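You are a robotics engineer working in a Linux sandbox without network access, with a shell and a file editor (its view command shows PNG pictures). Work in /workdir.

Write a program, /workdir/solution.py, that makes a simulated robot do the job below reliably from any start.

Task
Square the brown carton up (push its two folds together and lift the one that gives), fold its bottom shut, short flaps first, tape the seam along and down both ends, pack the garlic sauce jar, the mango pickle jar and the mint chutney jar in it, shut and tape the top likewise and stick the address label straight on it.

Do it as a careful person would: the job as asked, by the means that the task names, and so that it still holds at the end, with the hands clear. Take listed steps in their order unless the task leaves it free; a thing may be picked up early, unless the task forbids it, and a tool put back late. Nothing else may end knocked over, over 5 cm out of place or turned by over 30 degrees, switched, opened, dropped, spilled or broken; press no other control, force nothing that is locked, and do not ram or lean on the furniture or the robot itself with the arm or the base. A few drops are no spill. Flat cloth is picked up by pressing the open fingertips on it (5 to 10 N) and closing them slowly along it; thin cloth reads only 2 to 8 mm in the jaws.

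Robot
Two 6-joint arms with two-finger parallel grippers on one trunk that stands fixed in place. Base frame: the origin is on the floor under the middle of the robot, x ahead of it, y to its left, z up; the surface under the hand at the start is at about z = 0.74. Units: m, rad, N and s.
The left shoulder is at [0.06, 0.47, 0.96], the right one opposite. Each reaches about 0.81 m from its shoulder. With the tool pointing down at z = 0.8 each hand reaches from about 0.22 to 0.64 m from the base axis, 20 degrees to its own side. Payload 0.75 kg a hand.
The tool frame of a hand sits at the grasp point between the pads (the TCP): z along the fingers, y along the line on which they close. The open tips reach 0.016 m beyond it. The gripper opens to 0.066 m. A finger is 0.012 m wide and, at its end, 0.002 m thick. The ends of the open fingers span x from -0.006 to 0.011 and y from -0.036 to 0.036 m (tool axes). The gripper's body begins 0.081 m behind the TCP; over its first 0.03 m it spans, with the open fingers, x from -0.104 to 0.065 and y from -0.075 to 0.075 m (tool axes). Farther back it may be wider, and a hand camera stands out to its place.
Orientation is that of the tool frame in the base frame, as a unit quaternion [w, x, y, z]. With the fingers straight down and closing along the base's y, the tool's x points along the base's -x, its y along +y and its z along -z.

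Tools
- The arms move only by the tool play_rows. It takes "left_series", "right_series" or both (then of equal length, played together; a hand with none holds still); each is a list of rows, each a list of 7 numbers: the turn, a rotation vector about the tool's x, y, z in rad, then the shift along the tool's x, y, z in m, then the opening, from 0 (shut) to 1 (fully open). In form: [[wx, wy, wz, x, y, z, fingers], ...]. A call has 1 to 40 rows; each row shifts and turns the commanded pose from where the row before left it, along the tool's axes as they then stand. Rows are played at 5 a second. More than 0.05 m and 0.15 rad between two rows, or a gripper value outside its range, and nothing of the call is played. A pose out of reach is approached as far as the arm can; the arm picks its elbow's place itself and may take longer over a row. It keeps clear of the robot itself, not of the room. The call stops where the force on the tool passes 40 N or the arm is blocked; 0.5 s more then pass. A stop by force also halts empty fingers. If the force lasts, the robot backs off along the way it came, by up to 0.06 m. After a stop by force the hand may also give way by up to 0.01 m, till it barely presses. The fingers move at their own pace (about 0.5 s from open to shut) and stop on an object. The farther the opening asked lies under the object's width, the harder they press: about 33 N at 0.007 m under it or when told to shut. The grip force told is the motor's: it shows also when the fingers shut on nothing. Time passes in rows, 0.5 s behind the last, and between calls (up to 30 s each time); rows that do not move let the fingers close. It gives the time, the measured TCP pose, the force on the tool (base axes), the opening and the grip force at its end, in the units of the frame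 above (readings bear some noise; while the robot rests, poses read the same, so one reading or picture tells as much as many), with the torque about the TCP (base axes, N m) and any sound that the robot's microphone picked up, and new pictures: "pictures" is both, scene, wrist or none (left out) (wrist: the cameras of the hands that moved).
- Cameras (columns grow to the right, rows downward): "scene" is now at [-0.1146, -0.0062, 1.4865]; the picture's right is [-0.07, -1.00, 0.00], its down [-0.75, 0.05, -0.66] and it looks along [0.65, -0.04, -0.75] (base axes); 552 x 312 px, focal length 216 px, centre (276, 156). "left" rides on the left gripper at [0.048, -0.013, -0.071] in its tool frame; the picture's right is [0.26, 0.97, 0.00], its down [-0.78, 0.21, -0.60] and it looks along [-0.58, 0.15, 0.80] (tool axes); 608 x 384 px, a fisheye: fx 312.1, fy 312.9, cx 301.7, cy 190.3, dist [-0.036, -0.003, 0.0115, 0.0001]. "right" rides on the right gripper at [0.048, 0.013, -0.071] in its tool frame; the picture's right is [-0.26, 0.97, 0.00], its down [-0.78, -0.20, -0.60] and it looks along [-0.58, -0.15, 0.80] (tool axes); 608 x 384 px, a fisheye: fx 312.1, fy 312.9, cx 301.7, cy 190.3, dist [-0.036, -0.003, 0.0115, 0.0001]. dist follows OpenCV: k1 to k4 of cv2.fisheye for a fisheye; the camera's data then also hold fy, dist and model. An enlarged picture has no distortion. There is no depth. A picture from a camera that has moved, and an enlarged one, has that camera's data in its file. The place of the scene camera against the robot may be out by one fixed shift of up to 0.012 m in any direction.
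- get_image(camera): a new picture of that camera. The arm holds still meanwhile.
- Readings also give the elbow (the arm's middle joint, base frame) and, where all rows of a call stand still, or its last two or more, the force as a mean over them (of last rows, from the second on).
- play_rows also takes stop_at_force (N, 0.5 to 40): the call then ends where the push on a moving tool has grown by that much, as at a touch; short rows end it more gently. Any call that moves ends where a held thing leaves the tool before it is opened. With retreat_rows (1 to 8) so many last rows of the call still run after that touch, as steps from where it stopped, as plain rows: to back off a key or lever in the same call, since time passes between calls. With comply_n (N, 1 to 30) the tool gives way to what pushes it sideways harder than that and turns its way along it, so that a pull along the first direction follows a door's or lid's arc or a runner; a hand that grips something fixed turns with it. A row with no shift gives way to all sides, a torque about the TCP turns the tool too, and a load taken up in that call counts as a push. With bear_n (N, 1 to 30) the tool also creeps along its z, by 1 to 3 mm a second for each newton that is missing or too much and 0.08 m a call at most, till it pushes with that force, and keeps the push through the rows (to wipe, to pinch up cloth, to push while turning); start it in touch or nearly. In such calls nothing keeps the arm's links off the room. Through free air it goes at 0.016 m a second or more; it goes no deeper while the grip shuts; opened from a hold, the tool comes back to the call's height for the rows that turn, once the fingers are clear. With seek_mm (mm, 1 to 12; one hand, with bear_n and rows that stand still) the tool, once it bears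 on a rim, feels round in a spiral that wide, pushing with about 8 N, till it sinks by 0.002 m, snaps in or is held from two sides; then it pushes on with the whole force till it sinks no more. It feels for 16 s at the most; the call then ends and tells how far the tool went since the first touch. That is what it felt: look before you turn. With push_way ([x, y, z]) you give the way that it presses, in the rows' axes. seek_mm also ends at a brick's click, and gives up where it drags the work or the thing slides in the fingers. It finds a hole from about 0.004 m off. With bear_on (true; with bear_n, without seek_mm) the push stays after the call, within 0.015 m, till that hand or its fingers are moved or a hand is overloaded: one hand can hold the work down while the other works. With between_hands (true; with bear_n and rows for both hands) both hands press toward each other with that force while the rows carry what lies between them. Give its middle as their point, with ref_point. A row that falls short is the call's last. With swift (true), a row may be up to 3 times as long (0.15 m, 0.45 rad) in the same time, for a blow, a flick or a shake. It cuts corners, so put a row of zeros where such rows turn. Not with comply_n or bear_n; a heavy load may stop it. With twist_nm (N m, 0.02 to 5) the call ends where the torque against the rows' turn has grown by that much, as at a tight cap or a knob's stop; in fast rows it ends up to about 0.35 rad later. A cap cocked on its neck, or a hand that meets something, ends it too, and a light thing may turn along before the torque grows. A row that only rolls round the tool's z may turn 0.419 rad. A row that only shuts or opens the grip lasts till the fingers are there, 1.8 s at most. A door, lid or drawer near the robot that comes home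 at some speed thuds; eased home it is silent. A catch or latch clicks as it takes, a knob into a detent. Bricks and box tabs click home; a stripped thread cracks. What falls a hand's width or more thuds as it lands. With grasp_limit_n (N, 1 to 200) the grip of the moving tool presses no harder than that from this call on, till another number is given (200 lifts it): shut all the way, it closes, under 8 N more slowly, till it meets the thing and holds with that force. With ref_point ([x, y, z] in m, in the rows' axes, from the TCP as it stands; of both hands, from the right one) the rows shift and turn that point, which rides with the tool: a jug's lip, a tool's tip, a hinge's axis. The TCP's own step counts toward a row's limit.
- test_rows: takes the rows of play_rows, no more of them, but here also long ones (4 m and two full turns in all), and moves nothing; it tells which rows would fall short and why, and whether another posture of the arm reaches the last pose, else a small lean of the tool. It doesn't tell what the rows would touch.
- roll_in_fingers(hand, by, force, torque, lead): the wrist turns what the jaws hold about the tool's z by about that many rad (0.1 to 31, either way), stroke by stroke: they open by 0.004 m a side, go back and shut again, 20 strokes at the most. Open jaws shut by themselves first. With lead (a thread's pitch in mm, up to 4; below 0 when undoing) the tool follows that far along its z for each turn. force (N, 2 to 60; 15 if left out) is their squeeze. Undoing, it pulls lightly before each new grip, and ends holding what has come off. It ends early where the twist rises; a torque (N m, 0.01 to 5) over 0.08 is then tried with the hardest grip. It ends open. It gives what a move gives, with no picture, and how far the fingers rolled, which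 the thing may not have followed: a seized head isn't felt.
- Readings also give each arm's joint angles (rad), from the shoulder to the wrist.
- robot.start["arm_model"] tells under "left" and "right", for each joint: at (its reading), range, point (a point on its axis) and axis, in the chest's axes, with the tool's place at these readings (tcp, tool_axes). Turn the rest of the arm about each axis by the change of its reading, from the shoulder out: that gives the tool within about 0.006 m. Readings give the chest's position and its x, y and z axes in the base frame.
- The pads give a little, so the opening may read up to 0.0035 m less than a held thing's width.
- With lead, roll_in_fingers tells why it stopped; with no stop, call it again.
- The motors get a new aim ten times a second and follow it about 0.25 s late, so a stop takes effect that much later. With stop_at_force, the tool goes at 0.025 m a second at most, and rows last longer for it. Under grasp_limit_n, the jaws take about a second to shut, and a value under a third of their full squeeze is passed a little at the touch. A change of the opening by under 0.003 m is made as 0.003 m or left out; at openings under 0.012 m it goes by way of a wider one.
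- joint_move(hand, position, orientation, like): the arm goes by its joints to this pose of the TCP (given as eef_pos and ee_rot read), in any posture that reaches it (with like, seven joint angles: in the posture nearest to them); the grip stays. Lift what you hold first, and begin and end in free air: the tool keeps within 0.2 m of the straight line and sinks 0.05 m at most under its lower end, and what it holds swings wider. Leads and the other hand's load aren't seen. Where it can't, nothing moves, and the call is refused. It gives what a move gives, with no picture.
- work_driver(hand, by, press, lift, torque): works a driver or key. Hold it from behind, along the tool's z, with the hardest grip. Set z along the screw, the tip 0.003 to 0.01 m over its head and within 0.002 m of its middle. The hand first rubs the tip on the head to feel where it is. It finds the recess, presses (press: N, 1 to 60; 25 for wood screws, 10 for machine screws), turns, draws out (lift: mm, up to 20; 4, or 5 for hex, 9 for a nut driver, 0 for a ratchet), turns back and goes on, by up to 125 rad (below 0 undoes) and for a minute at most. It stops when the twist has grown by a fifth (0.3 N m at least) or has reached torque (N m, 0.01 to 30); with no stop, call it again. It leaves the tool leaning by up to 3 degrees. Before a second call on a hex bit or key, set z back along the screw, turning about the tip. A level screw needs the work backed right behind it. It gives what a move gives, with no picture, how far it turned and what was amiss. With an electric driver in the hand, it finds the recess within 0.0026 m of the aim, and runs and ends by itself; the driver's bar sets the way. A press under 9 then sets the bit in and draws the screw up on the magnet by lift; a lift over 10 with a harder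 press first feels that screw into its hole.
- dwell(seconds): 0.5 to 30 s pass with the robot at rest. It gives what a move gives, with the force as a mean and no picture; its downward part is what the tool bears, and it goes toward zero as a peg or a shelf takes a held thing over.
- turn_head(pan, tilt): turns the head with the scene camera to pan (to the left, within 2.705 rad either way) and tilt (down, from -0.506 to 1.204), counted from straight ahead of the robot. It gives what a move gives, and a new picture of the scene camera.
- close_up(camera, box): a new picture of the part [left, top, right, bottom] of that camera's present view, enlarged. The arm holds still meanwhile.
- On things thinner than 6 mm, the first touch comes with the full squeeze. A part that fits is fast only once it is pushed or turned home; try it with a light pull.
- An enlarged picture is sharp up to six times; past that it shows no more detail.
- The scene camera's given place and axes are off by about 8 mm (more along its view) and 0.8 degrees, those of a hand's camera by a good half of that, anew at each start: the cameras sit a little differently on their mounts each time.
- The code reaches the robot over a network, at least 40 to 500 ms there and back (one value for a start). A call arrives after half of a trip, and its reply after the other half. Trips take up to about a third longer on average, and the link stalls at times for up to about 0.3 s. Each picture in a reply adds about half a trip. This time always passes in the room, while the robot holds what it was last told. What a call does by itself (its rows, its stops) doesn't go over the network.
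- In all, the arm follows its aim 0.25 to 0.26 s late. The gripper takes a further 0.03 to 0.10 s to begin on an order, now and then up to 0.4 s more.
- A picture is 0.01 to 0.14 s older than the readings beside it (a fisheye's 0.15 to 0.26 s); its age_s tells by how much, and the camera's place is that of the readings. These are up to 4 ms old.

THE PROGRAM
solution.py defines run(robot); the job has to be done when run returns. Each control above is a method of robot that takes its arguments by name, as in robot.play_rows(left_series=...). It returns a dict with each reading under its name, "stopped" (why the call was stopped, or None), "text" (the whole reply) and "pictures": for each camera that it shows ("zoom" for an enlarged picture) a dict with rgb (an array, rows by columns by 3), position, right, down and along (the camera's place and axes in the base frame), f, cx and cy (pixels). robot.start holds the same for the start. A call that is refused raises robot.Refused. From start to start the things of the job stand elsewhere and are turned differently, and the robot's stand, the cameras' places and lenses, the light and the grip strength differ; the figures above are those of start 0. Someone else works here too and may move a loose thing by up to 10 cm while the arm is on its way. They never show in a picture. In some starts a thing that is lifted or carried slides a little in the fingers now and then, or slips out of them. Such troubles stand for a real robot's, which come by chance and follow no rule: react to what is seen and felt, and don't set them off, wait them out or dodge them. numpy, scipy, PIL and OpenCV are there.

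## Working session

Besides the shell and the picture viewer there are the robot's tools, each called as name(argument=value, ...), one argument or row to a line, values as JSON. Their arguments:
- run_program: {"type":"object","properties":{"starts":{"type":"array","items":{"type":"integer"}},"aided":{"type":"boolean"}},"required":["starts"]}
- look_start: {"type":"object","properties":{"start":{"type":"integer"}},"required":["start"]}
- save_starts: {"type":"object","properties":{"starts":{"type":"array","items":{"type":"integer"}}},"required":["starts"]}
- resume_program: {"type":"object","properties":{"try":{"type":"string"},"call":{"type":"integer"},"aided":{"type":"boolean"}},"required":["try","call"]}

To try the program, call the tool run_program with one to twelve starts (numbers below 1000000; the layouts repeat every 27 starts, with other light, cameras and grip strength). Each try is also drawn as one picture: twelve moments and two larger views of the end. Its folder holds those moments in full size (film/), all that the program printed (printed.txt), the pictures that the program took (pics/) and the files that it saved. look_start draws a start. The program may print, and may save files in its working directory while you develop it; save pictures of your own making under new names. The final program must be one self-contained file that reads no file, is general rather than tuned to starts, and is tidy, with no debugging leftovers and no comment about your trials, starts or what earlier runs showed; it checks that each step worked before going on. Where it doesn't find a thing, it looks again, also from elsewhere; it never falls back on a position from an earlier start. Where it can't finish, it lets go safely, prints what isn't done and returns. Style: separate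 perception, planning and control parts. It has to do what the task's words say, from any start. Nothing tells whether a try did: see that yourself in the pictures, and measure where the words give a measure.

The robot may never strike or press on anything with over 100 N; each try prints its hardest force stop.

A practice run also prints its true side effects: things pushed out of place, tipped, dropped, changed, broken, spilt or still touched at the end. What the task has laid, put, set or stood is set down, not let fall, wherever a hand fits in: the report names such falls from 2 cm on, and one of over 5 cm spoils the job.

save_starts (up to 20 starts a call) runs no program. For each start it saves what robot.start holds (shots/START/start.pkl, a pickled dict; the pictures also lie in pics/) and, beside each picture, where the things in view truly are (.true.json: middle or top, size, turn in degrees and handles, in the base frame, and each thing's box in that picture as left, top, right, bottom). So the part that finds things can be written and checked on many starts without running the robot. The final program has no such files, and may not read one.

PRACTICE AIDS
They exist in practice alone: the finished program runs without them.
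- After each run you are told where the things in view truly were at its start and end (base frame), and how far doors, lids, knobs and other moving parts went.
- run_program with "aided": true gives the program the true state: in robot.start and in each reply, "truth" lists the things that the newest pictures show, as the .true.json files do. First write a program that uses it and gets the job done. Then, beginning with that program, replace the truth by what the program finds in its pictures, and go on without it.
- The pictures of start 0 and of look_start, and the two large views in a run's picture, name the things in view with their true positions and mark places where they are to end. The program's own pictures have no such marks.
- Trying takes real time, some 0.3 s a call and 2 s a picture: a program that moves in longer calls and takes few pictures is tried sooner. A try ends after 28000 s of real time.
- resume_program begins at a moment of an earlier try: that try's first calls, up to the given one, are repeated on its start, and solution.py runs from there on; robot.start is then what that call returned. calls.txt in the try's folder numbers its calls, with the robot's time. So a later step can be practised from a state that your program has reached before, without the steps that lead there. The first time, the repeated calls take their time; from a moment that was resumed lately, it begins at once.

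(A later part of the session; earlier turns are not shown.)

```bash
cd /workdir && cat runs/097_start1109/log.txt | cut -c1-200 | head -90
```

```text
   2     2 == looking the table over
  16     6 find_carton (516 -206 746) y-84.9 sq2 lies up[0, 0, 0, 0] lo[0, 0, 0, 0] | TRUE (505 -187 747) y-83.7 z[0.99 0.11 0.03] sq2  
  81   163 find_carton (499 -191 746) y-84.5 sq2 lies up[0, 0, 0, 0] lo[0, 0, 0, 0] | TRUE (505 -187 747) y-83.7 z[0.99 0.11 0.03] sq2  
  81   163 look_round zero L[ 0.1  0.  -0.2  0.8  0.7  1.1] R[ 0.2 -0.1  0.2 -1.4  1.8 -0.8] looks 17 [9s]
  81   163 == squaring the carton up
  81   163 > bring SQUARING
  81   163   place [(470 -155 746) y-91.0 sq2 lies up[0, 0, 0, 0] lo[0, 0, 0, 0] 0.3102] [4s]
  81   163   > carry (470 -155 746) y-91.0 sq2 lies up[0, 0, 0, 0] lo[0, 0, 0, 0]
  81   163     > start l:(-0.085,16,-1):0.58 r:(0.0,8,-1):1.00
  89   189     find_carton (473 -159 746) y-90.6 sq2 lies up[0, 0, 0, 0] lo[0, 0, 0, 0] | TRUE (479 -156 747) y-89.8 z[1.   0.   0.03] sq2  
  89   189 > start l::0.16 r::1.00
  98   204 touch_folds slack (-4 0 -2) right z 8.2 miss 0.3 
 108   216 lift_fold (32, 0.04) below 0.0010 
 109   218 STOPPED stopped in row 3 (left hand): the force on the tool passed its limit at 40 N (the readings are from after the stop); the commanded pose is now the measured one
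 111   220 PRINT Trouble in squaring the carton up: stopped in row 3 (left hand): the force on the tool passed its limit at 40 N (the readings are from after the stop)
 111   220 > recover
 111   220   > withdraw left right
 118   230   find_jar garlic sauce jar None (415 120 749) moved 0.1 | TRUE (422 124 782) y80.0 tilt0 
 119   230   find_jar mango pickle jar None (429 198 749) moved 0.1 | TRUE (435 202 782) y80.0 tilt0 
 121   230   find_jar mint chutney jar None (443 277 749) moved 0.1 | TRUE (449 281 782) y80.0 tilt0 
 122   230   find_gun None (518 -511 769) y10.6 moved 0.0 | TRUE (524 -509 769) y11.0 tilt0 
 125   230   find_carton (480 -147 746) y-89.7 sq2 lies up[0, 0, 0, 0] lo[0, 0, 0, 0] | TRUE (486 -144 752) y-89.1 z[1.   0.02 0.02] sq6  
 125   230 > bring SQUARING
 125   230   place [(470 -155 746) y-91.0 sq2 lies up[0, 0, 0, 0] lo[0, 0, 0, 0] 0.3102] [3s]
 125   230   > carry (470 -155 746) y-91.0 sq2 lies up[0, 0, 0, 0] lo[0, 0, 0, 0]
 125   230     > start l:(-0.085,8,-1):0.92 r:(0.0,8,-1):1.00
 133   254     find_carton (472 -154 746) y-91.3 sq2 lies up[0, 0, 0, 0] lo[0, 0, 0, 0] | TRUE (477 -150 749) y-90.8 z[ 1.   -0.01  0.03] sq4  
 133   254 > start l::0.24 r::1.00
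 142   270 touch_folds slack (-6 -0 -4) right z 7.3 miss 0.0 
 150   279 lift_fold (20, 0.048) below 0.0010 
 154   287 STOPPED stopped in row 5 (left hand): the force on the tool passed its limit at 40 N (the readings are from after the stop); the commanded pose is now the measured one
 156   289 PRINT Trouble in squaring the carton up: stopped in row 5 (left hand): the force on the tool passed its limit at 40 N (the readings are from after the stop)
 156   289 > recover
 156   289   > withdraw left right
 162   299   find_jar garlic sauce jar None (415 120 749) moved 0.1 | TRUE (422 124 782) y80.0 tilt0 
 163   299   find_jar mango pickle jar None (429 199 749) moved 0.1 | TRUE (435 202 782) y80.0 tilt0 
 164   299   find_jar mint chutney jar None (443 277 749) moved 0.0 | TRUE (449 281 782) y80.0 tilt0 
 165   299   find_gun None (518 -511 769) y10.6 moved 0.0 | TRUE (524 -509 769) y11.0 tilt0 
 168   299   find_carton (481 -237 746) y-93.4 sq2 lies up[0, 0, 0, 0] lo[0, 0, 0, 0] | TRUE (486 -234 752) y-92.9 z[ 1.   -0.05  0.02] sq6  
 168   299 > bring SQUARING
 168   299   place [(425 -170 746) y-91.0 sq2 lies up[0, 0, 0, 0] lo[0, 0, 0, 0] -0.006368] [14s]
 168   299   > move_gun_aside
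 168   299     > take_gun
 168   299       > start r:8:0.74
 170   324       find_gun right (518 -510 769) y11.9 moved 0.3 | TRUE (524 -509 769) y11.0 tilt0 
 174   330       find_gun right (517 -510 769) y11.6 moved 1.2 | TRUE (524 -509 769) y11.0 tilt0 
 176   333       grasp right tape gun gap 0.0218 miss (1 2 0) 
 177   335     > lay_gun (420 -571 769)
 179   338       FORCED lower
 180   340       lowered right tape gun off (12 -3 16) F [-14.   6.  34.]
 183   344       find_gun right (432 -565 769) y-10.8 moved 13.2 | TRUE (439 -564 769) y-12.0 tilt0 
 187   351     find_carton (481 -238 746) y-93.5 sq2 lies up[0, 0, 0, 0] lo[0, 0, 0, 0] | TRUE (486 -234 752) y-93.2 z[ 1.   -0.06  0.  ] sq6  
 187   351   place [(425 -170 746) y-91.0 sq2 lies up[0, 0, 0, 0] lo[0, 0, 0, 0] -0.006368] [11s]
 187   351   > move_gun_aside
 187   351 PRINT Trouble in squaring the carton up: there is no place for the carton where the hands can work on it
 187   351 > recover
 188   351   find_jar garlic sauce jar None (415 120 749) moved 0.1 | TRUE (422 124 782) y80.0 tilt0 
 189   351   find_jar mango pickle jar None (429 198 749) moved 0.1 | TRUE (435 202 782) y80.0 tilt0 
 190   351   find_jar mint chutney jar None (443 277 749) moved 0.0 | TRUE (449 281 782) y80.0 tilt0 
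 191   351   find_gun None (433 -565 769) y-11.1 moved 1.2 | TRUE (439 -564 769) y-12.0 tilt0 
 194   351   find_carton (481 -238 746) y-93.5 sq2 lies up[0, 0, 0, 0] lo[0, 0, 0, 0] | TRUE (486 -234 752) y-93.2 z[ 1.   -0.06  0.  ] sq6  
 194   351 > bring SQUARING
 194   351   place [(470 -155 746) y-77.0 sq2 lies up[0, 0, 0, 0] lo[0, 0, 0, 0] -0.02822] [12s]
 194   351   > move_gun_aside
 194   351 PRINT Trouble in squaring the carton up: there is no place for the carton where the hands can work on it
 194   351 > recover
 195   351   find_jar garlic sauce jar None (415 120 749) moved 0.0 | TRUE (422 124 782) y80.0 tilt0 
 196   351   find_jar mango pickle jar None (429 198 749) moved 0.0 | TRUE (435 202 782) y80.0 tilt0 
 197   351   find_jar mint chutney jar None (443 277 749) moved 0.0 | TRUE (449 281 782) y80.0 tilt0 
 198   351   find_gun None (433 -565 769) y-11.1 moved 0.2 | TRUE (439 -564 769) y-12.0 tilt0 
 201   351   find_carton (481 -238 746) y-93.5 sq2 lies up[0, 0, 0, 0] lo[0, 0, 0, 0] | TRUE (486 -234 752) y-93.2 z[ 1.   -0.06  0.  ] sq6  
 201   351 > bring SQUARING
 201   351   place [(425 -170 746) y-91.0 sq2 lies up[0, 0, 0, 0] lo[0, 0, 0, 0] -0.006368] [12s]
 201   351   > move_gun_aside
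 201   351 PRINT Trouble in squaring the carton up: there is no place for the carton where the hands can work on it
 201   351 > recover
 202   351   find_jar garlic sauce jar None (415 120 749) moved 0.0 | TRUE (422 124 782) y80.0 tilt0 
 203   351   find_jar mango pickle jar None (429 198 749) moved 0.0 | TRUE (435 202 782) y80.0 tilt0 
 204   351   find_jar mint chutney jar None (443 277 749) moved 0.0 | TRUE (449 281 782) y80.0 tilt0 
 205   351   find_gun None (433 -565 769) y-11.1 moved 0.1 | TRUE (439 -564 769) y-12.0 tilt0 
 208   351   find_carton (481 -238 746) y-93.5 sq2 lies up[0, 0, 0, 0] lo[0, 0, 0, 0] | TRUE (486 -234 752) y-93.2 z[ 1.   -0.06  0.  ] sq6  
 208   351 > bring SQUARING
 208   351   place [(425 -170 746) y-91.0 sq2 lies up[0, 0, 0, 0] lo[0, 0, 0, 0] -0.006368] [11s]
 208   351   > move_gun_aside
 208   351 PRINT Trouble in squaring the carton up: there is no place for the carton where the hands can work on it
 208   351 > recover
 209   351   find_jar garlic sauce jar None (415 120 749) moved 0.0 | TRUE (422 124 782) y80.0 tilt0 
 210   351   find_jar mango pickle jar None (429 198 749) moved 0.0 | TRUE (435 202 782) y80.0 tilt0 
 212   351   find_jar mint chutney jar None (443 277 749) moved 0.0 | TRUE (449 281 782) y80.0 tilt0 
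 213   351   find_gun None (433 -565 769) y-11.2 moved 0.1 | TRUE (439 -564 769) y-12.0 tilt0 
```

```bash
cd /workdir && sed -n 1,118p src/d_plan.py
```

```text
from c_space import *

# ======================================================================
# Planning: the carton and the tape gun
# ======================================================================

HINGE_LONG, HINGE_SHORT, CARD = 0.21, 0.14, 0.0037
HALF = np.array([HINGE_LONG / 2 + CARD, HINGE_SHORT / 2 + CARD, 0.0505])
FLAP, SLOT, FLAT = 0.0705, 0.003, 2.0
FAR, RIGHT, NEAR, LEFT = range(4)
OUTWARD = (Y, X, -Y, -X)
SKIN = np.array([p for p in itertools.product(*(np.linspace(-1, 1, n) for n in (13, 7, 9))) if np.abs(p).max() == 1])
OPEN, AJAR, SHUT = (0, 0, 0, 0), (45, 88, 45, 88), (90, 90, 90, 90)


class Carton:
    """The carton's pose, the angle between its walls and the fold angles of its flaps, by side.

    Its frame lies in the middle of its walls, x along it to the right. The upper flaps are those at +z."""

    def __init__(self, K, lower=OPEN, upper=OPEN, square=90.0):
        self.K, self.lower, self.upper, self.square = K, lower, upper, square

    def but(self, **changes):
        return Carton(**{**vars(self), **changes})

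    def panels(self):
        """Poses and half sizes of the four walls, the lower flaps and the upper flaps."""
        e = HINGE_SHORT / 2 * heading(-self.square)
        corners = [-e - X * HINGE_LONG / 2, -e + X * HINGE_LONG / 2, e + X * HINGE_LONG / 2, e - X * HINGE_LONG / 2]
        poses, halves = np.tile(np.eye(4), (12, 1, 1)), np.zeros((12, 3))
        for i in range(4):
            a, b = corners[i], corners[(i + 1) % 4]
            length = np.linalg.norm(b - a)
            along = (b - a) / length
            out = np.array([-along[1], along[0], 0])
            middle, height = (a + b) / 2 + out * CARD / 2, HALF[2] - CARD * (i % 2)
            poses[i, :3], halves[i] = np.column_stack([along, out, Z, middle]), [length / 2, CARD / 2, height]
            for k, end, angles in ((4, -1, self.lower), (8, 1, self.upper)):
                t = np.radians(angles[i])
                up, face = end * Z * np.cos(t) - out * np.sin(t), out * np.cos(t) + end * Z * np.sin(t)
                poses[k + i, :3] = np.column_stack([along * end, face, up, middle + end * height * Z + up * FLAP / 2])
                halves[k + i] = [length / 2 - SLOT, CARD / 2, FLAP / 2]
        return self.K @ poses, halves

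    def block(self):
        """One block round all of it."""
        corners = self.but(K=np.eye(4)).corners().reshape(-1, 3)
        low, high = corners.min(axis=0), corners.max(axis=0)
        return Block(self.K @ pose((low + high) / 2, np.eye(3)), high - low)

    def room(self, blocks):
        """How far it is from these blocks."""
        block = self.block()
        return min(float(b.distance(apply(block.T, SKIN * block.half)).min()) for b in blocks)

    def blocks(self):
        """A block for the walls and the lower flaps, and one for each upper flap that stands up."""
        poses, halves = self.panels()
        return [self.but(upper=SHUT).block()] + [Block(T, 2 * h) for T, h, a in zip(poses[8:], halves[8:], self.upper) if a < 80]

    def corners(self):
        """The corners of each panel."""
        poses, halves = self.panels()
        return np.einsum("nij,nkj->nki", poses[:, :3, :3], CORNERS * halves[:, None]) + poses[:, None, :3, 3]

    def rested(self):
        """The carton raised or lowered till it rests on the table."""
        return self.but(K=shifted(self.K, (TABLE - self.corners()[..., 2].min()) * Z))

    def placed(self, middle, yaw, roll=0.0):
        """The carton at rest at this place, rolled about its length from standing."""
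        return self.but(K=pose([middle[0], middle[1], 0], rot(Z, yaw) @ rot(X, roll))).rested()

    def folded(self, side, angle):
        return self.but(upper=[angle if i == side else a for i, a in enumerate(self.upper)])

    def stands(self):
        return self.K[2, 2] > 0.7

    def flat(self):
        return self.square < 12

    def taped(self):
        return tuple(self.upper) == SHUT

    def slides(self):
        """Whether it has no flap that stands up to be taken by, so that it has to be slid."""
        return self.flat() or (self.stands() and min(self.upper) > 70)

    def middle(self):
        return self.K[:3, 3]

    def turned_over(self):
        """The same carton, told from its other end."""
        lower, upper = ([a[NEAR], a[RIGHT], a[FAR], a[LEFT]] for a in (self.upper, self.lower))
        return Carton(self.K @ pose([0, 0, 0], rot(X, 180)), lower, upper, 180 - self.square)

    def upright(self):
        return self.turned_over() if self.K[2, 2] < -0.7 else self

    def yaw(self):
        return yaw_of(self.K[:3, 0])

    def path_to(self, goal, roll=0.0, height=0.13):
        """The carton's states as it is slid to a goal or, with a roll about its length, lifted, rolled and set down."""
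        start, yaw = self.K, (goal.yaw() - self.yaw() + 180) % 360 - 180
        path = []
        for t in np.linspace(0, 1, int(max(abs(roll) / 15, abs(yaw) / 12, apart(start, goal.K)[0] / 0.04, 1)) + 2):
            state = self.but(K=pose(start[:3, 3] * (1 - t) + goal.K[:3, 3] * t, rot(Z, yaw * t) @ start[:3, :3] @ rot(X, roll * t)))
            if roll:
                state.K[2, 3] = max(state.rested().K[2, 3] + 0.02, TABLE + height)
            path.append(state)
        return [self] + path + [goal] if roll else path


def lying_flat(middle, yaw, square=FLAT):
    """The carton as it lies on a long wall, with this angle between its walls."""
```

```bash
cd /workdir && sed -n 142,345p src/d_plan.py
```

```text
JAR_RADIUS, JAR_HEIGHT = 0.024, 0.066
JAR_BALLS = np.array([[0, 0, z, JAR_RADIUS] for z in (0.018, 0.046)])


def jar_grip(slant):
    """The tool's pose over a jar's foot when it holds the lid."""
    return put([0, 0, 0.008], (JAR_HEIGHT - 0.014) * Z, axes(lean(-X, slant), x=X))


def jar_post(foot):
    return Post(foot, JAR_RADIUS, JAR_HEIGHT)


def held_balls(grip, balls):
    return np.column_stack([apply(np.linalg.inv(grip), balls[:, :3]), balls[:, 3]])


# ======================================================================
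# Planning: the hands' ways
# ======================================================================

class Way:
    """A joint path for one hand and how good it is: 1 with room and ease to spare, under 0 if it cannot be taken."""

    def __init__(self, hand, poses, path, opening, load, merit, note):
        self.hand, self.poses, self.path, self.merit, self.note = hand, poses, path, merit, note
        self.grips = list(np.broadcast_to(opening, len(poses)))
        self.balls = [arm_balls(hand, q, g, load) for q, g in zip(path, self.grips)]

    def begins_like(self, other):
        return np.abs(self.path[0] - other.path[0]).max() < 0.2


def find_ways(hand, choices, opening, blocks, work=None, load=None, tight=None):
    """Ways for (poses, cost, note) choices, the best first.

    For each pose, work holds blocks that only fingers and load may touch, and tight holds blocks that the fingers pass closely."""
    ways = []
    for poses, cost, note in choices:
        for path in joint_paths(hand, poses):
            merit = min(min(ease(q) for q in path) / 0.25, 1.0)
            if merit < 0:
                continue
            way = Way(hand, poses, path, opening, load, merit, note)
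            gaps = [room_gap(np.vstack(way.balls), blocks)] + [own_gap(hand, b) for b in way.balls]
            for i, balls in enumerate(way.balls):
                gaps.append(0.01 + room_gap(balls[FINGERS:FINGERS + len(HAND_BALLS)], [TABLE_TOP] + (work[i] if work else [])))
                gaps.append(3 * room_gap(balls[:FINGERS], tight[i] if tight else []))
            way.merit = min(merit, min(gaps) / 0.03)
            if way.merit > 0:
                way.merit -= cost
                ways.append(way)
    return best_first(ways)


def best_first(ways):
    return sorted(ways, key=lambda w: -w.merit)


def best_way(ways, what, like=None):
    """The best of these ways; one that begins as another way does is favoured."""
    if not ways:
        raise Trouble(f"no hand finds a way to {what}")
    return max(ways, key=lambda way: way.merit + 0.4 * (like is not None and way.begins_like(like)))


def best_pair(choices, most=12):
    """Of pairs of lists of left and right ways, the best two ways that keep the arms apart when they are taken in step."""
    best = None
    for a, b in itertools.chain(*(itertools.product(lefts[:most], rights[:most]) for lefts, rights in choices)):
        merit = min(a.merit, b.merit) + 0.2 * max(a.merit, b.merit)
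        if best is None or merit > best[0]:
            gap = min(ball_gap(p, q) for p, q in zip(a.balls, b.balls))
            merit += min(gap / 0.03 - 1, 0)
            if gap > 0 and (best is None or merit > best[0]):
                best = (merit, a, b)
    if best is None:
        raise Trouble("the hands find no way round the carton")
    return best[1:]


def way_beside(ways, balls):
    """The best of these ways that keeps clear of the other arm's balls."""
    for way in ways:
        way.merit += min(ball_gap(np.vstack(way.balls), balls) / 0.03 - 1, 0)
    ways = [way for way in best_first(ways) if ball_gap(np.vstack(way.balls), balls) > 0.005]
    if not ways:
        raise Trouble("the hands are in each other's way")
    return ways[0]


class Tube:
    """Hand poses for squaring the lying carton up. Its frame lies on the table at the left fold, with x toward the right one."""

    TIPS = {"left": np.array([-0.006, 0, TIP]), "right": np.array([0, -JAW / 2, TIP])}
    # The angle between the walls and the squeeze, as the right fold is lifted till the carton gives.
    LIFT = ((FLAT, 0.007), (3.5, 0.012), (5, 0.018), (6.5, 0.026), (8.7, 0.033), (11, 0.04), (15, 0.046), (20, 0.048), (26, 0.046), (32, 0.04))
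    # The angle, the lower wall's rise, the squeeze, the lowest hinge's share of a shift to the right and its lift: past square and back.
    BEND = ((45, 6, 0.014, 0, 0.004), (70, 22, 0.006, 0.25, 0.01), (95, 30, 0.005, 0.6, 0.01), (123, 36, 0.008, 0.9, 0.01),
            (137, 38, 0.008, 0.9, 0.01))
    EASE = ((125, 30, 0.008, 0.9, 0.01), (110, 15, 0.005, 1, 0.002), (104, 6, 0.003, 1, 0), (98, 4, 0.003, 1, 0), (92, 4, 0.003, 1, 0),
            (88, 3, 0.001, 1, 0), (85, 2, -0.004, 1, 0), (82, 1, -0.012, 1, 0))

    def __init__(self, carton, aside, shift):
        fold = apply(carton.panels()[0][FAR], [-HINGE_LONG / 2, 0, aside])
        self.T, self.shift, self.slack = pose([fold[0], fold[1], TABLE], rot(Z, carton.yaw())), shift, np.zeros(3)

    def left(self, point, slant=12):
        return self.T @ put(self.TIPS["left"], point, axes(lean(X, slant), x=-X))

    def right(self, point, slant=25):
        return self.T @ put(self.TIPS["right"], point, axes(lean(-X, slant), y=-X))

    @staticmethod
    def right_fold(square, rise=0.0):
        """Where the right fold is from the lowest hinge."""
        return HINGE_SHORT * rot(Y, rise - square) @ X + CARD * Z

    def span(self, square):
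        """The distance between the folds."""
        return np.linalg.norm(HINGE_LONG * X + self.right_fold(square) - CARD * Z)

    def align(self, left_tip, right_tip, square):
        """Take over where the fingertips are felt to be when they touch the folds."""
        self.T = pose(left_tip, rot(Z, yaw_of(right_tip - left_tip)))
        self.slack = apply(np.linalg.inv(self.T), right_tip) - HINGE_LONG * X - self.right_fold(square)

    def hands(self, square, rise, squeeze, share=0.0, lift=0.0):
        """The poses of both hands as they squeeze the folds together."""
        hinge = np.array([HINGE_LONG + share * self.shift, 0, lift])
        a, c = hinge - HINGE_LONG * rot(Y, rise) @ X, hinge + self.right_fold(square, rise)
        c = c + (squeeze - self.slack[0]) * unit(a - c) + self.slack[2] * Z
        return self.left(a, max(12, 0.45 * square - 4 if rise else 0, square - rise - 36)), self.right(c, max(25, rise + 19))

    def beside(self, height):
        """The poses of both hands outside the folds of the flat carton."""
        return self.left([-0.012, 0, height + 0.002]), self.right([HINGE_LONG + HINGE_SHORT + 0.012, 0, height])

    def outcomes(self, carton):
        """The states that the carton may be left in."""
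        fold = apply(self.T, HINGE_LONG / 2 * X) + carton.K[:3, 2] * ((carton.middle() - self.T[:3, 3]) @ carton.K[:3, 2])
        return [lying_flat(fold + self.T[:3, 0] * (shift + HINGE_SHORT / 2 * np.cos(np.radians(square))), carton.yaw(), square)
                for square, shift in ((83, self.shift + 0.01), (55, self.shift / 2), (25, 0.01), (FLAT, 0.01))]

    def leave(self):
        left, right = self.hands(*self.EASE[-1])
        u = self.T[:3, 0]
        return [(shifted(left, -0.02 * u + 0.005 * Z), shifted(right, 0.03 * u + 0.03 * Z)),
                (shifted(left, -0.03 * u + 0.16 * Z), shifted(right, 0.06 * u + 0.1 * Z))]


def plan_squaring(carton, blocks):
    """The ways of both hands for squaring the carton up; their note is the tube."""
    pairs = []
    for aside, shift in itertools.product((0.0, -0.018, 0.018, -0.032, 0.032), (0.08, 0.05, 0.11) if carton.flat() else (0.08, 0.05, 0.02, -0.01)):
        tube = Tube(carton, aside, shift)
        keys = [tube.hands(*key) for key in ((11, 0, 0.02),) + tube.BEND + tube.EASE]
        poses = zip(*[tube.beside(0.17), tube.beside(0.004)] + keys + tube.leave())
        cost = 4 * abs(aside) + 3 * abs(shift - 0.08)
        pairs.append([find_ways(hand, [(list(p), cost, tube)], opening, blocks) for hand, p, opening in zip(HANDS, poses, (0.4, 1.0))])
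        if all(ways and ways[0].merit > 0.6 for ways in pairs[-1]):
            break
    return best_pair(pairs)


def plan_sliding(path, blocks):
    """Ways for sliding the flat or the shut carton along under the shut fingertips of both hands."""
    ways, flat = [], path[0].flat()
    for hand, along in zip(HANDS, (-0.14, 0.05) if flat else (-0.08, 0.08)):
        choices = []
        for aside, slant, flip in itertools.product((0.0, -0.085, 0.085) if flat else (0.0,), (8, 16), (1, -1)):
            spots = [apply(c.K, [along, 0, aside if flat else HALF[2] - CARD / 2]) + 0.004 * Z for c in path]
            away = level(spots[-1] - SHOULDER[hand])
            poses = [put([0, 0, TIP], spot, axes(lean(away, slant), x=flip * away)) for spot in spots]
            poses = [shifted(poses[0], 0.06 * Z)] + poses + [shifted(poses[-1], 0.06 * Z)]
            choices.append((poses, 0.01 * (slant - 8) + abs(aside), (aside, slant, flip)))
        ways.append(find_ways(hand, choices, 0.0, blocks))
    return best_pair([ways])


def on_end_wall(carton, side, spot, R, gap):
    normal = side * carton.K[:3, 0]
    point = apply(carton.K, [side * HALF[0], *spot]) + max(gap - 0.01, 0) * Z
    return put([0, 0, TIP], point + normal * (gap + 0.006 * abs(R[:, 0] @ normal)), R)


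def squeeze_steps(path):
    """The carton's state and the fingertips' distance from it as the hands come, carry it and leave."""
    return list(zip([path[0]] * 2 + path + [path[-1]] * 2, [0.03, 0.01] + [0.0] * len(path) + [0.01, 0.03]))


def plan_roll(path, blocks):
    """Ways for rolling the carton between its end walls: open fingertips, square to one wall, turn it, and shut ones are its pivot."""
    steps, spot = squeeze_steps(path), (-0.028, 0.024)
    work = [c.blocks() for c, _ in steps]
    turners, pivots = [], []
    for hand, side in zip(HANDS, (-1, 1)):
        turning, resting = [], []
        for turn, tilt in itertools.product((-30, -15, 0, 15, 30, 150, 165, 180, 195, 210), (-10, 0, 10)):
            R = axes(-side * X, x=Z) @ rot(Z, turn) @ rot(Y, tilt)
            turning.append(([on_end_wall(c, side, spot, c.K[:3, :3] @ R, gap) for c, gap in steps], 0.02 * abs(tilt), (turn, tilt)))
        for tilt, turn, flip in itertools.product((45, 60), (-60, -30, 0, 30, 60), (1, -1)):
            R = axes(rot(X, turn) @ lean(-side * X, 90 - tilt), x=flip * X)
            poses = [on_end_wall(c, side, spot, rot(Z, c.yaw()) @ R, gap) for c, gap in steps]
```

```bash
cd /workdir && ls && wc -l src/* && cat cfg.json && head -5 solution.py
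```

```text
__pycache__
build
build.py
cfg.json
dev.py
dry.py
fake.py
film.sh
last.sh
lib.py
mont.py
pics
rp.py
runs
shots
solution.py
src
start0
tmp
wrap.py
      0 src/__pycache__
    219 src/a_geometry.py
    272 src/b_control.py
    144 src/c_space.py
    773 src/d_plan.py
    505 src/e_see.py
    223 src/f_table.py
    698 src/g_job.py
   2834 totalwc: src/__pycache__: Is a directory
```

```bash
cd /workdir && grep -v "^ *$" runs/097_start1106/log.txt | head -150 | cut -c1-220
```

```text
   2     2 == looking the table over
  16     6 find_carton (386 -194 746) y-124.6 sq2 lies up[0, 0, 0, 0] lo[0, 0, 0, 0] | TRUE (377 -197 746) y-124.5 z[ 0.82 -0.57  0.01] sq2  
  76   144 find_carton (377 -197 746) y-125.0 sq2 lies up[0, 0, 0, 0] lo[0, 0, 0, 0] | TRUE (376 -198 747) y-124.8 z[ 0.82 -0.57  0.  ] sq2  
  76   144 look_round zero L[ 0.1 -0.2  0.6 -0.4 -0.9 -0.1] R[-0.3 -0.7  0.9  0.4 -0.9 -2.3] looks 17 [9s]
  76   144 == squaring the carton up
  76   144 > bring SQUARING
  76   144   place [(455 -170 746) y-77.0 sq2 lies up[0, 0, 0, 0] lo[0, 0, 0, 0] -1] [5s]
  76   144   > move_gun_aside
  76   144     > take_gun
  76   144       > start r:-4:0.52
  78   160       find_gun right (424 -449 769) y-1.7 moved 0.8 | TRUE (423 -451 769) y-3.0 tilt0 
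  80   162       find_gun right (423 -450 769) y-1.8 moved 1.1 | TRUE (423 -451 769) y-3.0 tilt0 
  82   165       grasp right tape gun gap 0.0221 miss (3 0 1) 
  83   167     > lay_gun (420 -535 769)
  86   181       FORCED lower
  87   183       lowered right tape gun off (11 -3 16) F [-16.   6.  35.]
  90   187       find_gun right (439 -534 769) y11.4 moved 19.4 | TRUE (440 -534 769) y11.0 tilt0 
  92   194     find_carton (377 -197 746) y-125.0 sq2 lies up[0, 0, 0, 0] lo[0, 0, 0, 0] | TRUE (376 -197 746) y-124.8 z[ 0.82 -0.57  0.  ] sq2  
  92   194   place [(425 -200 746) y-70.0 sq2 lies up[0, 0, 0, 0] lo[0, 0, 0, 0] 0.3526] [5s]
  92   194   > carry (425 -200 746) y-70.0 sq2 lies up[0, 0, 0, 0] lo[0, 0, 0, 0]
  92   194     > start l:(-0.085,8,-1):0.27 r:(0.0,8,-1):1.00
 100   216     find_carton (332 -255 746) y-113.9 sq2 lies up[0, 0, 0, 0] lo[0, 0, 0, 0] | TRUE (331 -256 746) y-113.6 z[ 0.92 -0.4  -0.  ] sq2  
 100   216   place [(425 -200 746) y-70.0 sq2 lies up[0, 0, 0, 0] lo[0, 0, 0, 0] 0.3526] [5s]
 100   216   > carry (425 -200 746) y-70.0 sq2 lies up[0, 0, 0, 0] lo[0, 0, 0, 0]
 100   216     > start l:(-0.085,16,-1):0.82 r:(0.085,8,-1):0.92
 108   240     find_carton (329 -258 746) y-112.0 sq2 lies up[0, 0, 0, 0] lo[0, 0, 0, 0] | TRUE (329 -259 746) y-112.1 z[ 0.93 -0.38 -0.  ] sq2  
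 108   240   place [(425 -200 746) y-70.0 sq2 lies up[0, 0, 0, 0] lo[0, 0, 0, 0] 0.3526] [5s]
 108   240   > carry (425 -200 746) y-70.0 sq2 lies up[0, 0, 0, 0] lo[0, 0, 0, 0]
 108   240     > start l:(-0.085,16,-1):0.82 r:(0.085,8,-1):0.92
 116   264     find_carton (329 -258 746) y-110.9 sq2 lies up[0, 0, 0, 0] lo[0, 0, 0, 0] | TRUE (328 -259 746) y-110.8 z[ 0.93 -0.35 -0.  ] sq2  
 116   264 PRINT Trouble in squaring the carton up: the carton does not come to its place
 116   264 > recover
 118   264   find_jar garlic sauce jar None (322 213 749) moved 0.1 | TRUE (322 213 782) y-64.0 tilt0 
 119   264   find_jar mango pickle jar None (358 142 749) moved 0.2 | TRUE (357 141 782) y-64.0 tilt0 
 120   264   find_jar mint chutney jar None (393 70 749) moved 0.2 | TRUE (392 69 782) y-64.0 tilt0 
 121   264   find_gun None (441 -533 769) y10.7 moved 2.0 | TRUE (440 -534 769) y11.0 tilt0 
 122   264   find_carton (329 -258 746) y-110.9 sq2 lies up[0, 0, 0, 0] lo[0, 0, 0, 0] | TRUE (328 -259 746) y-110.8 z[ 0.93 -0.35 -0.  ] sq2  
 122   264 > bring SQUARING
 122   264   place [(425 -200 746) y-70.0 sq2 lies up[0, 0, 0, 0] lo[0, 0, 0, 0] 0.3526] [5s]
 122   264   > carry (425 -200 746) y-70.0 sq2 lies up[0, 0, 0, 0] lo[0, 0, 0, 0]
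 122   264     > start l:(-0.085,16,-1):0.83 r:(0.085,8,-1):0.92
 130   290     find_carton (330 -257 746) y-110.0 sq2 lies up[0, 0, 0, 0] lo[0, 0, 0, 0] | TRUE (330 -259 746) y-109.8 z[ 0.94 -0.34  0.  ] sq2  
 130   290   place [(425 -200 746) y-70.0 sq2 lies up[0, 0, 0, 0] lo[0, 0, 0, 0] 0.3526] [5s]
 130   290   > carry (425 -200 746) y-70.0 sq2 lies up[0, 0, 0, 0] lo[0, 0, 0, 0]
 130   290     > start l:(-0.085,16,-1):0.83 r:(0.085,8,-1):0.92
 138   313     find_carton (331 -258 746) y-109.3 sq2 lies up[0, 0, 0, 0] lo[0, 0, 0, 0] | TRUE (331 -260 746) y-109.4 z[ 0.94 -0.33 -0.  ] sq2  
 138   313   place [(425 -200 746) y-70.0 sq2 lies up[0, 0, 0, 0] lo[0, 0, 0, 0] 0.3526] [5s]
 138   313   > carry (425 -200 746) y-70.0 sq2 lies up[0, 0, 0, 0] lo[0, 0, 0, 0]
 138   313     > start l:(-0.085,16,-1):0.83 r:(0.085,8,-1):0.92
 146   338     find_carton (332 -258 746) y-109.2 sq2 lies up[0, 0, 0, 0] lo[0, 0, 0, 0] | TRUE (331 -260 746) y-109.3 z[ 0.94 -0.33 -0.  ] sq2  
 146   338   place [(425 -200 746) y-70.0 sq2 lies up[0, 0, 0, 0] lo[0, 0, 0, 0] 0.3526] [5s]
 146   338   > carry (425 -200 746) y-70.0 sq2 lies up[0, 0, 0, 0] lo[0, 0, 0, 0]
 146   338     > start l:(-0.085,16,-1):0.83 r:(0.085,8,-1):0.92
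 154   362     find_carton (332 -256 746) y-109.2 sq2 lies up[0, 0, 0, 0] lo[0, 0, 0, 0] | TRUE (331 -258 746) y-109.3 z[ 0.94 -0.33 -0.  ] sq2  
 154   362 PRINT Trouble in squaring the carton up: the carton does not come to its place
 154   362 > recover
 155   362   find_jar garlic sauce jar None (322 213 749) moved 0.0 | TRUE (322 213 782) y-64.0 tilt0 
 156   362   find_jar mango pickle jar None (358 141 749) moved 0.1 | TRUE (357 141 782) y-64.0 tilt0 
 158   362   find_jar mint chutney jar None (393 70 749) moved 0.0 | TRUE (392 69 782) y-64.0 tilt0 
 159   362   find_gun None (440 -533 769) y10.7 moved 0.1 | TRUE (440 -534 769) y11.0 tilt0 
 160   362   find_carton (332 -256 746) y-109.2 sq2 lies up[0, 0, 0, 0] lo[0, 0, 0, 0] | TRUE (331 -258 746) y-109.3 z[ 0.94 -0.33 -0.  ] sq2  
 160   362 > bring SQUARING
 160   362   place [(425 -200 746) y-70.0 sq2 lies up[0, 0, 0, 0] lo[0, 0, 0, 0] 0.3526] [5s]
 160   362   > carry (425 -200 746) y-70.0 sq2 lies up[0, 0, 0, 0] lo[0, 0, 0, 0]
 160   362     > start l:(-0.085,16,-1):0.83 r:(0.085,8,-1):0.92
 168   388     find_carton (333 -258 746) y-108.8 sq2 lies up[0, 0, 0, 0] lo[0, 0, 0, 0] | TRUE (332 -259 746) y-108.7 z[ 0.95 -0.32 -0.  ] sq2  
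 168   388   place [(425 -200 746) y-70.0 sq2 lies up[0, 0, 0, 0] lo[0, 0, 0, 0] 0.3526] [4s]
 168   388   > carry (425 -200 746) y-70.0 sq2 lies up[0, 0, 0, 0] lo[0, 0, 0, 0]
 168   388     > start l:(-0.085,16,-1):0.83 r:(0.085,8,-1):0.92
 176   411     find_carton (332 -256 746) y-108.5 sq2 lies up[0, 0, 0, 0] lo[0, 0, 0, 0] | TRUE (331 -258 746) y-108.6 z[ 0.95 -0.32 -0.  ] sq2  
 176   411   place [(425 -200 746) y-70.0 sq2 lies up[0, 0, 0, 0] lo[0, 0, 0, 0] 0.3526] [4s]
 176   411   > carry (425 -200 746) y-70.0 sq2 lies up[0, 0, 0, 0] lo[0, 0, 0, 0]
 176   411     > start l:(-0.085,16,-1):0.83 r:(0.0,8,-1):0.92
 184   433     find_carton (332 -256 746) y-108.3 sq2 lies up[0, 0, 0, 0] lo[0, 0, 0, 0] | TRUE (331 -257 746) y-108.1 z[ 0.95 -0.31  0.  ] sq2  
 184   433   place [(425 -200 746) y-70.0 sq2 lies up[0, 0, 0, 0] lo[0, 0, 0, 0] 0.3526] [5s]
 184   433   > carry (425 -200 746) y-70.0 sq2 lies up[0, 0, 0, 0] lo[0, 0, 0, 0]
 184   433     > start l:(-0.085,16,-1):0.83 r:(0.0,8,-1):0.92
 192   456     find_carton (336 -259 746) y-108.2 sq2 lies up[0, 0, 0, 0] lo[0, 0, 0, 0] | TRUE (336 -260 746) y-108.2 z[ 0.95 -0.31 -0.  ] sq2  
 192   456 PRINT Trouble in squaring the carton up: the carton does not come to its place
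 192   456 > recover
 193   456   find_jar garlic sauce jar None (322 213 749) moved 0.0 | TRUE (322 213 782) y-64.0 tilt0 
 194   456   find_jar mango pickle jar None (357 141 749) moved 0.2 | TRUE (357 141 782) y-64.0 tilt0 
 195   456   find_jar mint chutney jar None (393 70 749) moved 0.0 | TRUE (392 69 782) y-64.0 tilt0 
 196   456   find_gun None (440 -533 769) y10.7 moved 0.0 | TRUE (440 -534 769) y11.0 tilt0 
 197   456   find_carton (336 -259 746) y-108.2 sq2 lies up[0, 0, 0, 0] lo[0, 0, 0, 0] | TRUE (336 -260 746) y-108.2 z[ 0.95 -0.31 -0.  ] sq2  
 197   456 > bring SQUARING
 197   456   place [(425 -200 746) y-70.0 sq2 lies up[0, 0, 0, 0] lo[0, 0, 0, 0] 0.3526] [5s]
 197   456   > carry (425 -200 746) y-70.0 sq2 lies up[0, 0, 0, 0] lo[0, 0, 0, 0]
 197   456     > start l:(-0.085,16,-1):0.79 r:(0.0,8,-1):0.93
 205   481     find_carton (336 -256 746) y-107.8 sq2 lies up[0, 0, 0, 0] lo[0, 0, 0, 0] | TRUE (335 -258 746) y-107.9 z[ 0.95 -0.31 -0.  ] sq2  
 205   481   place [(425 -200 746) y-70.0 sq2 lies up[0, 0, 0, 0] lo[0, 0, 0, 0] 0.3526] [5s]
 205   481   > carry (425 -200 746) y-70.0 sq2 lies up[0, 0, 0, 0] lo[0, 0, 0, 0]
 205   481     > start l:(-0.085,16,-1):0.83 r:(0.0,8,-1):0.93
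 213   504     find_carton (338 -257 746) y-107.6 sq2 lies up[0, 0, 0, 0] lo[0, 0, 0, 0] | TRUE (337 -259 746) y-107.7 z[ 0.95 -0.3  -0.  ] sq2  
 213   504   place [(425 -200 746) y-70.0 sq2 lies up[0, 0, 0, 0] lo[0, 0, 0, 0] 0.3526] [5s]
 213   504   > carry (425 -200 746) y-70.0 sq2 lies up[0, 0, 0, 0] lo[0, 0, 0, 0]
 213   504     > start l:(-0.085,16,-1):0.81 r:(0.0,8,-1):0.94
 221   526     find_carton (339 -258 746) y-107.5 sq2 lies up[0, 0, 0, 0] lo[0, 0, 0, 0] | TRUE (338 -260 746) y-107.6 z[ 0.95 -0.3  -0.  ] sq2  
 221   526   place [(425 -200 746) y-70.0 sq2 lies up[0, 0, 0, 0] lo[0, 0, 0, 0] 0.3526] [5s]
 221   526   > carry (425 -200 746) y-70.0 sq2 lies up[0, 0, 0, 0] lo[0, 0, 0, 0]
 221   526     > start l:(-0.085,16,-1):0.80 r:(0.0,8,-1):0.94
 229   549     find_carton (338 -256 746) y-107.1 sq2 lies up[0, 0, 0, 0] lo[0, 0, 0, 0] | TRUE (338 -258 746) y-107.1 z[ 0.96 -0.29 -0.  ] sq2  
 229   549 PRINT Trouble in squaring the carton up: the carton does not come to its place
 229   549 > recover
 230   549   find_jar garlic sauce jar None (322 213 749) moved 0.0 | TRUE (322 213 782) y-64.0 tilt0 
 231   549   find_jar mango pickle jar None (358 141 749) moved 0.1 | TRUE (357 141 782) y-64.0 tilt0 
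 232   549   find_jar mint chutney jar None (393 70 749) moved 0.0 | TRUE (392 69 782) y-64.0 tilt0 
 233   549   find_gun None (441 -533 769) y10.7 moved 0.0 | TRUE (440 -534 769) y11.0 tilt0 
 234   549   find_carton (339 -256 746) y-107.1 sq2 lies up[0, 0, 0, 0] lo[0, 0, 0, 0] | TRUE (338 -258 746) y-107.1 z[ 0.96 -0.29 -0.  ] sq2  
 234   549 > bring SQUARING
 234   549   place [(425 -200 746) y-70.0 sq2 lies up[0, 0, 0, 0] lo[0, 0, 0, 0] 0.3526] [4s]
 234   549   > carry (425 -200 746) y-70.0 sq2 lies up[0, 0, 0, 0] lo[0, 0, 0, 0]
 234   549     > start l:(-0.085,16,-1):0.83 r:(0.0,8,-1):0.95
 242   574     find_carton (340 -258 746) y-106.8 sq2 lies up[0, 0, 0, 0] lo[0, 0, 0, 0] | TRUE (339 -260 746) y-106.8 z[ 0.96 -0.29 -0.  ] sq2  
 242   574   place [(425 -200 746) y-70.0 sq2 lies up[0, 0, 0, 0] lo[0, 0, 0, 0] 0.3526] [5s]
 242   574   > carry (425 -200 746) y-70.0 sq2 lies up[0, 0, 0, 0] lo[0, 0, 0, 0]
 242   574     > start l:(-0.085,16,-1):0.79 r:(0.0,8,-1):0.95
 250   597     find_carton (340 -258 746) y-106.6 sq2 lies up[0, 0, 0, 0] lo[0, 0, 0, 0] | TRUE (339 -260 746) y-106.7 z[ 0.96 -0.29 -0.  ] sq2  
 250   597   place [(425 -200 746) y-70.0 sq2 lies up[0, 0, 0, 0] lo[0, 0, 0, 0] 0.3526] [5s]
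 250   597   > carry (425 -200 746) y-70.0 sq2 lies up[0, 0, 0, 0] lo[0, 0, 0, 0]
 250   597     > start l:(-0.085,16,-1):0.79 r:(0.0,8,-1):0.95
 258   620     find_carton (340 -257 746) y-106.5 sq2 lies up[0, 0, 0, 0] lo[0, 0, 0, 0] | TRUE (339 -259 747) y-106.7 z[ 0.96 -0.29  0.  ] sq2  
 258   620   place [(425 -200 746) y-70.0 sq2 lies up[0, 0, 0, 0] lo[0, 0, 0, 0] 0.3526] [5s]
 258   620   > carry (425 -200 746) y-70.0 sq2 lies up[0, 0, 0, 0] lo[0, 0, 0, 0]
 258   620     > start l:(-0.085,16,-1):0.81 r:(0.0,8,-1):0.95
 266   643     find_carton (339 -254 746) y-106.6 sq2 lies up[0, 0, 0, 0] lo[0, 0, 0, 0] | TRUE (338 -255 747) y-106.7 z[ 0.96 -0.29  0.  ] sq2  
 266   643 PRINT Trouble in squaring the carton up: the carton does not come to its place
 266   643 > recover
 267   643   find_jar garlic sauce jar None (322 213 749) moved 0.0 | TRUE (322 213 782) y-64.0 tilt0 
 268   643   find_jar mango pickle jar None (357 142 749) moved 0.2 | TRUE (357 141 782) y-64.0 tilt0 
 269   643   find_jar mint chutney jar None (393 70 749) moved 0.0 | TRUE (392 69 782) y-64.0 tilt0 
 270   643   find_gun None (440 -533 769) y10.7 moved 0.0 | TRUE (440 -534 769) y11.0 tilt0 
 271   643   find_carton (339 -254 746) y-106.6 sq2 lies up[0, 0, 0, 0] lo[0, 0, 0, 0] | TRUE (338 -255 747) y-106.7 z[ 0.96 -0.29  0.  ] sq2  
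 271   643 > bring SQUARING
 271   643   place [(425 -200 746) y-70.0 sq2 lies up[0, 0, 0, 0] lo[0, 0, 0, 0] 0.3526] [5s]
 271   643   > carry (425 -200 746) y-70.0 sq2 lies up[0, 0, 0, 0] lo[0, 0, 0, 0]
 271   643     > start l:(-0.085,16,-1):0.83 r:(0.0,8,-1):0.96
 279   667     find_carton (341 -258 746) y-106.2 sq2 lies up[0, 0, 0, 0] lo[0, 0, 0, 0] | TRUE (340 -260 746) y-106.2 z[ 0.96 -0.28 -0.  ] sq2  
 279   667   place [(425 -200 746) y-70.0 sq2 lies up[0, 0, 0, 0] lo[0, 0, 0, 0] 0.3526] [5s]
 279   667   > carry (425 -200 746) y-70.0 sq2 lies up[0, 0, 0, 0] lo[0, 0, 0, 0]
 279   667     > start l:(-0.085,16,-1):0.80 r:(0.0,8,-1):0.96
 287   690     find_carton (340 -254 746) y-105.8 sq2 lies up[0, 0, 0, 0] lo[0, 0, 0, 0] | TRUE (339 -256 747) y-106.0 z[ 0.96 -0.28  0.  ] sq2  
 287   690   place [(425 -200 746) y-70.0 sq2 lies up[0, 0, 0, 0] lo[0, 0, 0, 0] 0.3526] [5s]
 287   690   > carry (425 -200 746) y-70.0 sq2 lies up[0, 0, 0, 0] lo[0, 0, 0, 0]
 287   690     > start l:(-0.085,16,-1):0.83 r:(0.0,8,-1):0.96
 295   713     find_carton (342 -256 746) y-106.4 sq2 lies up[0, 0, 0, 0] lo[0, 0, 0, 0] | TRUE (341 -258 747) y-106.4 z[ 0.96 -0.28  0.  ] sq2  
 295   713   place [(425 -200 746) y-70.0 sq2 lies up[0, 0, 0, 0] lo[0, 0, 0, 0] 0.3526] [5s]
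 295   713   > carry (425 -200 746) y-70.0 sq2 lies up[0, 0, 0, 0] lo[0, 0, 0, 0]
 295   713     > start l:(-0.085,16,-1):0.81 r:(0.0,8,-1):0.96
 303   735     find_carton (342 -258 746) y-106.2 sq2 lies up[0, 0, 0, 0] lo[0, 0, 0, 0] | TRUE (342 -260 747) y-106.2 z[ 0.96 -0.28  0.  ] sq2  
```

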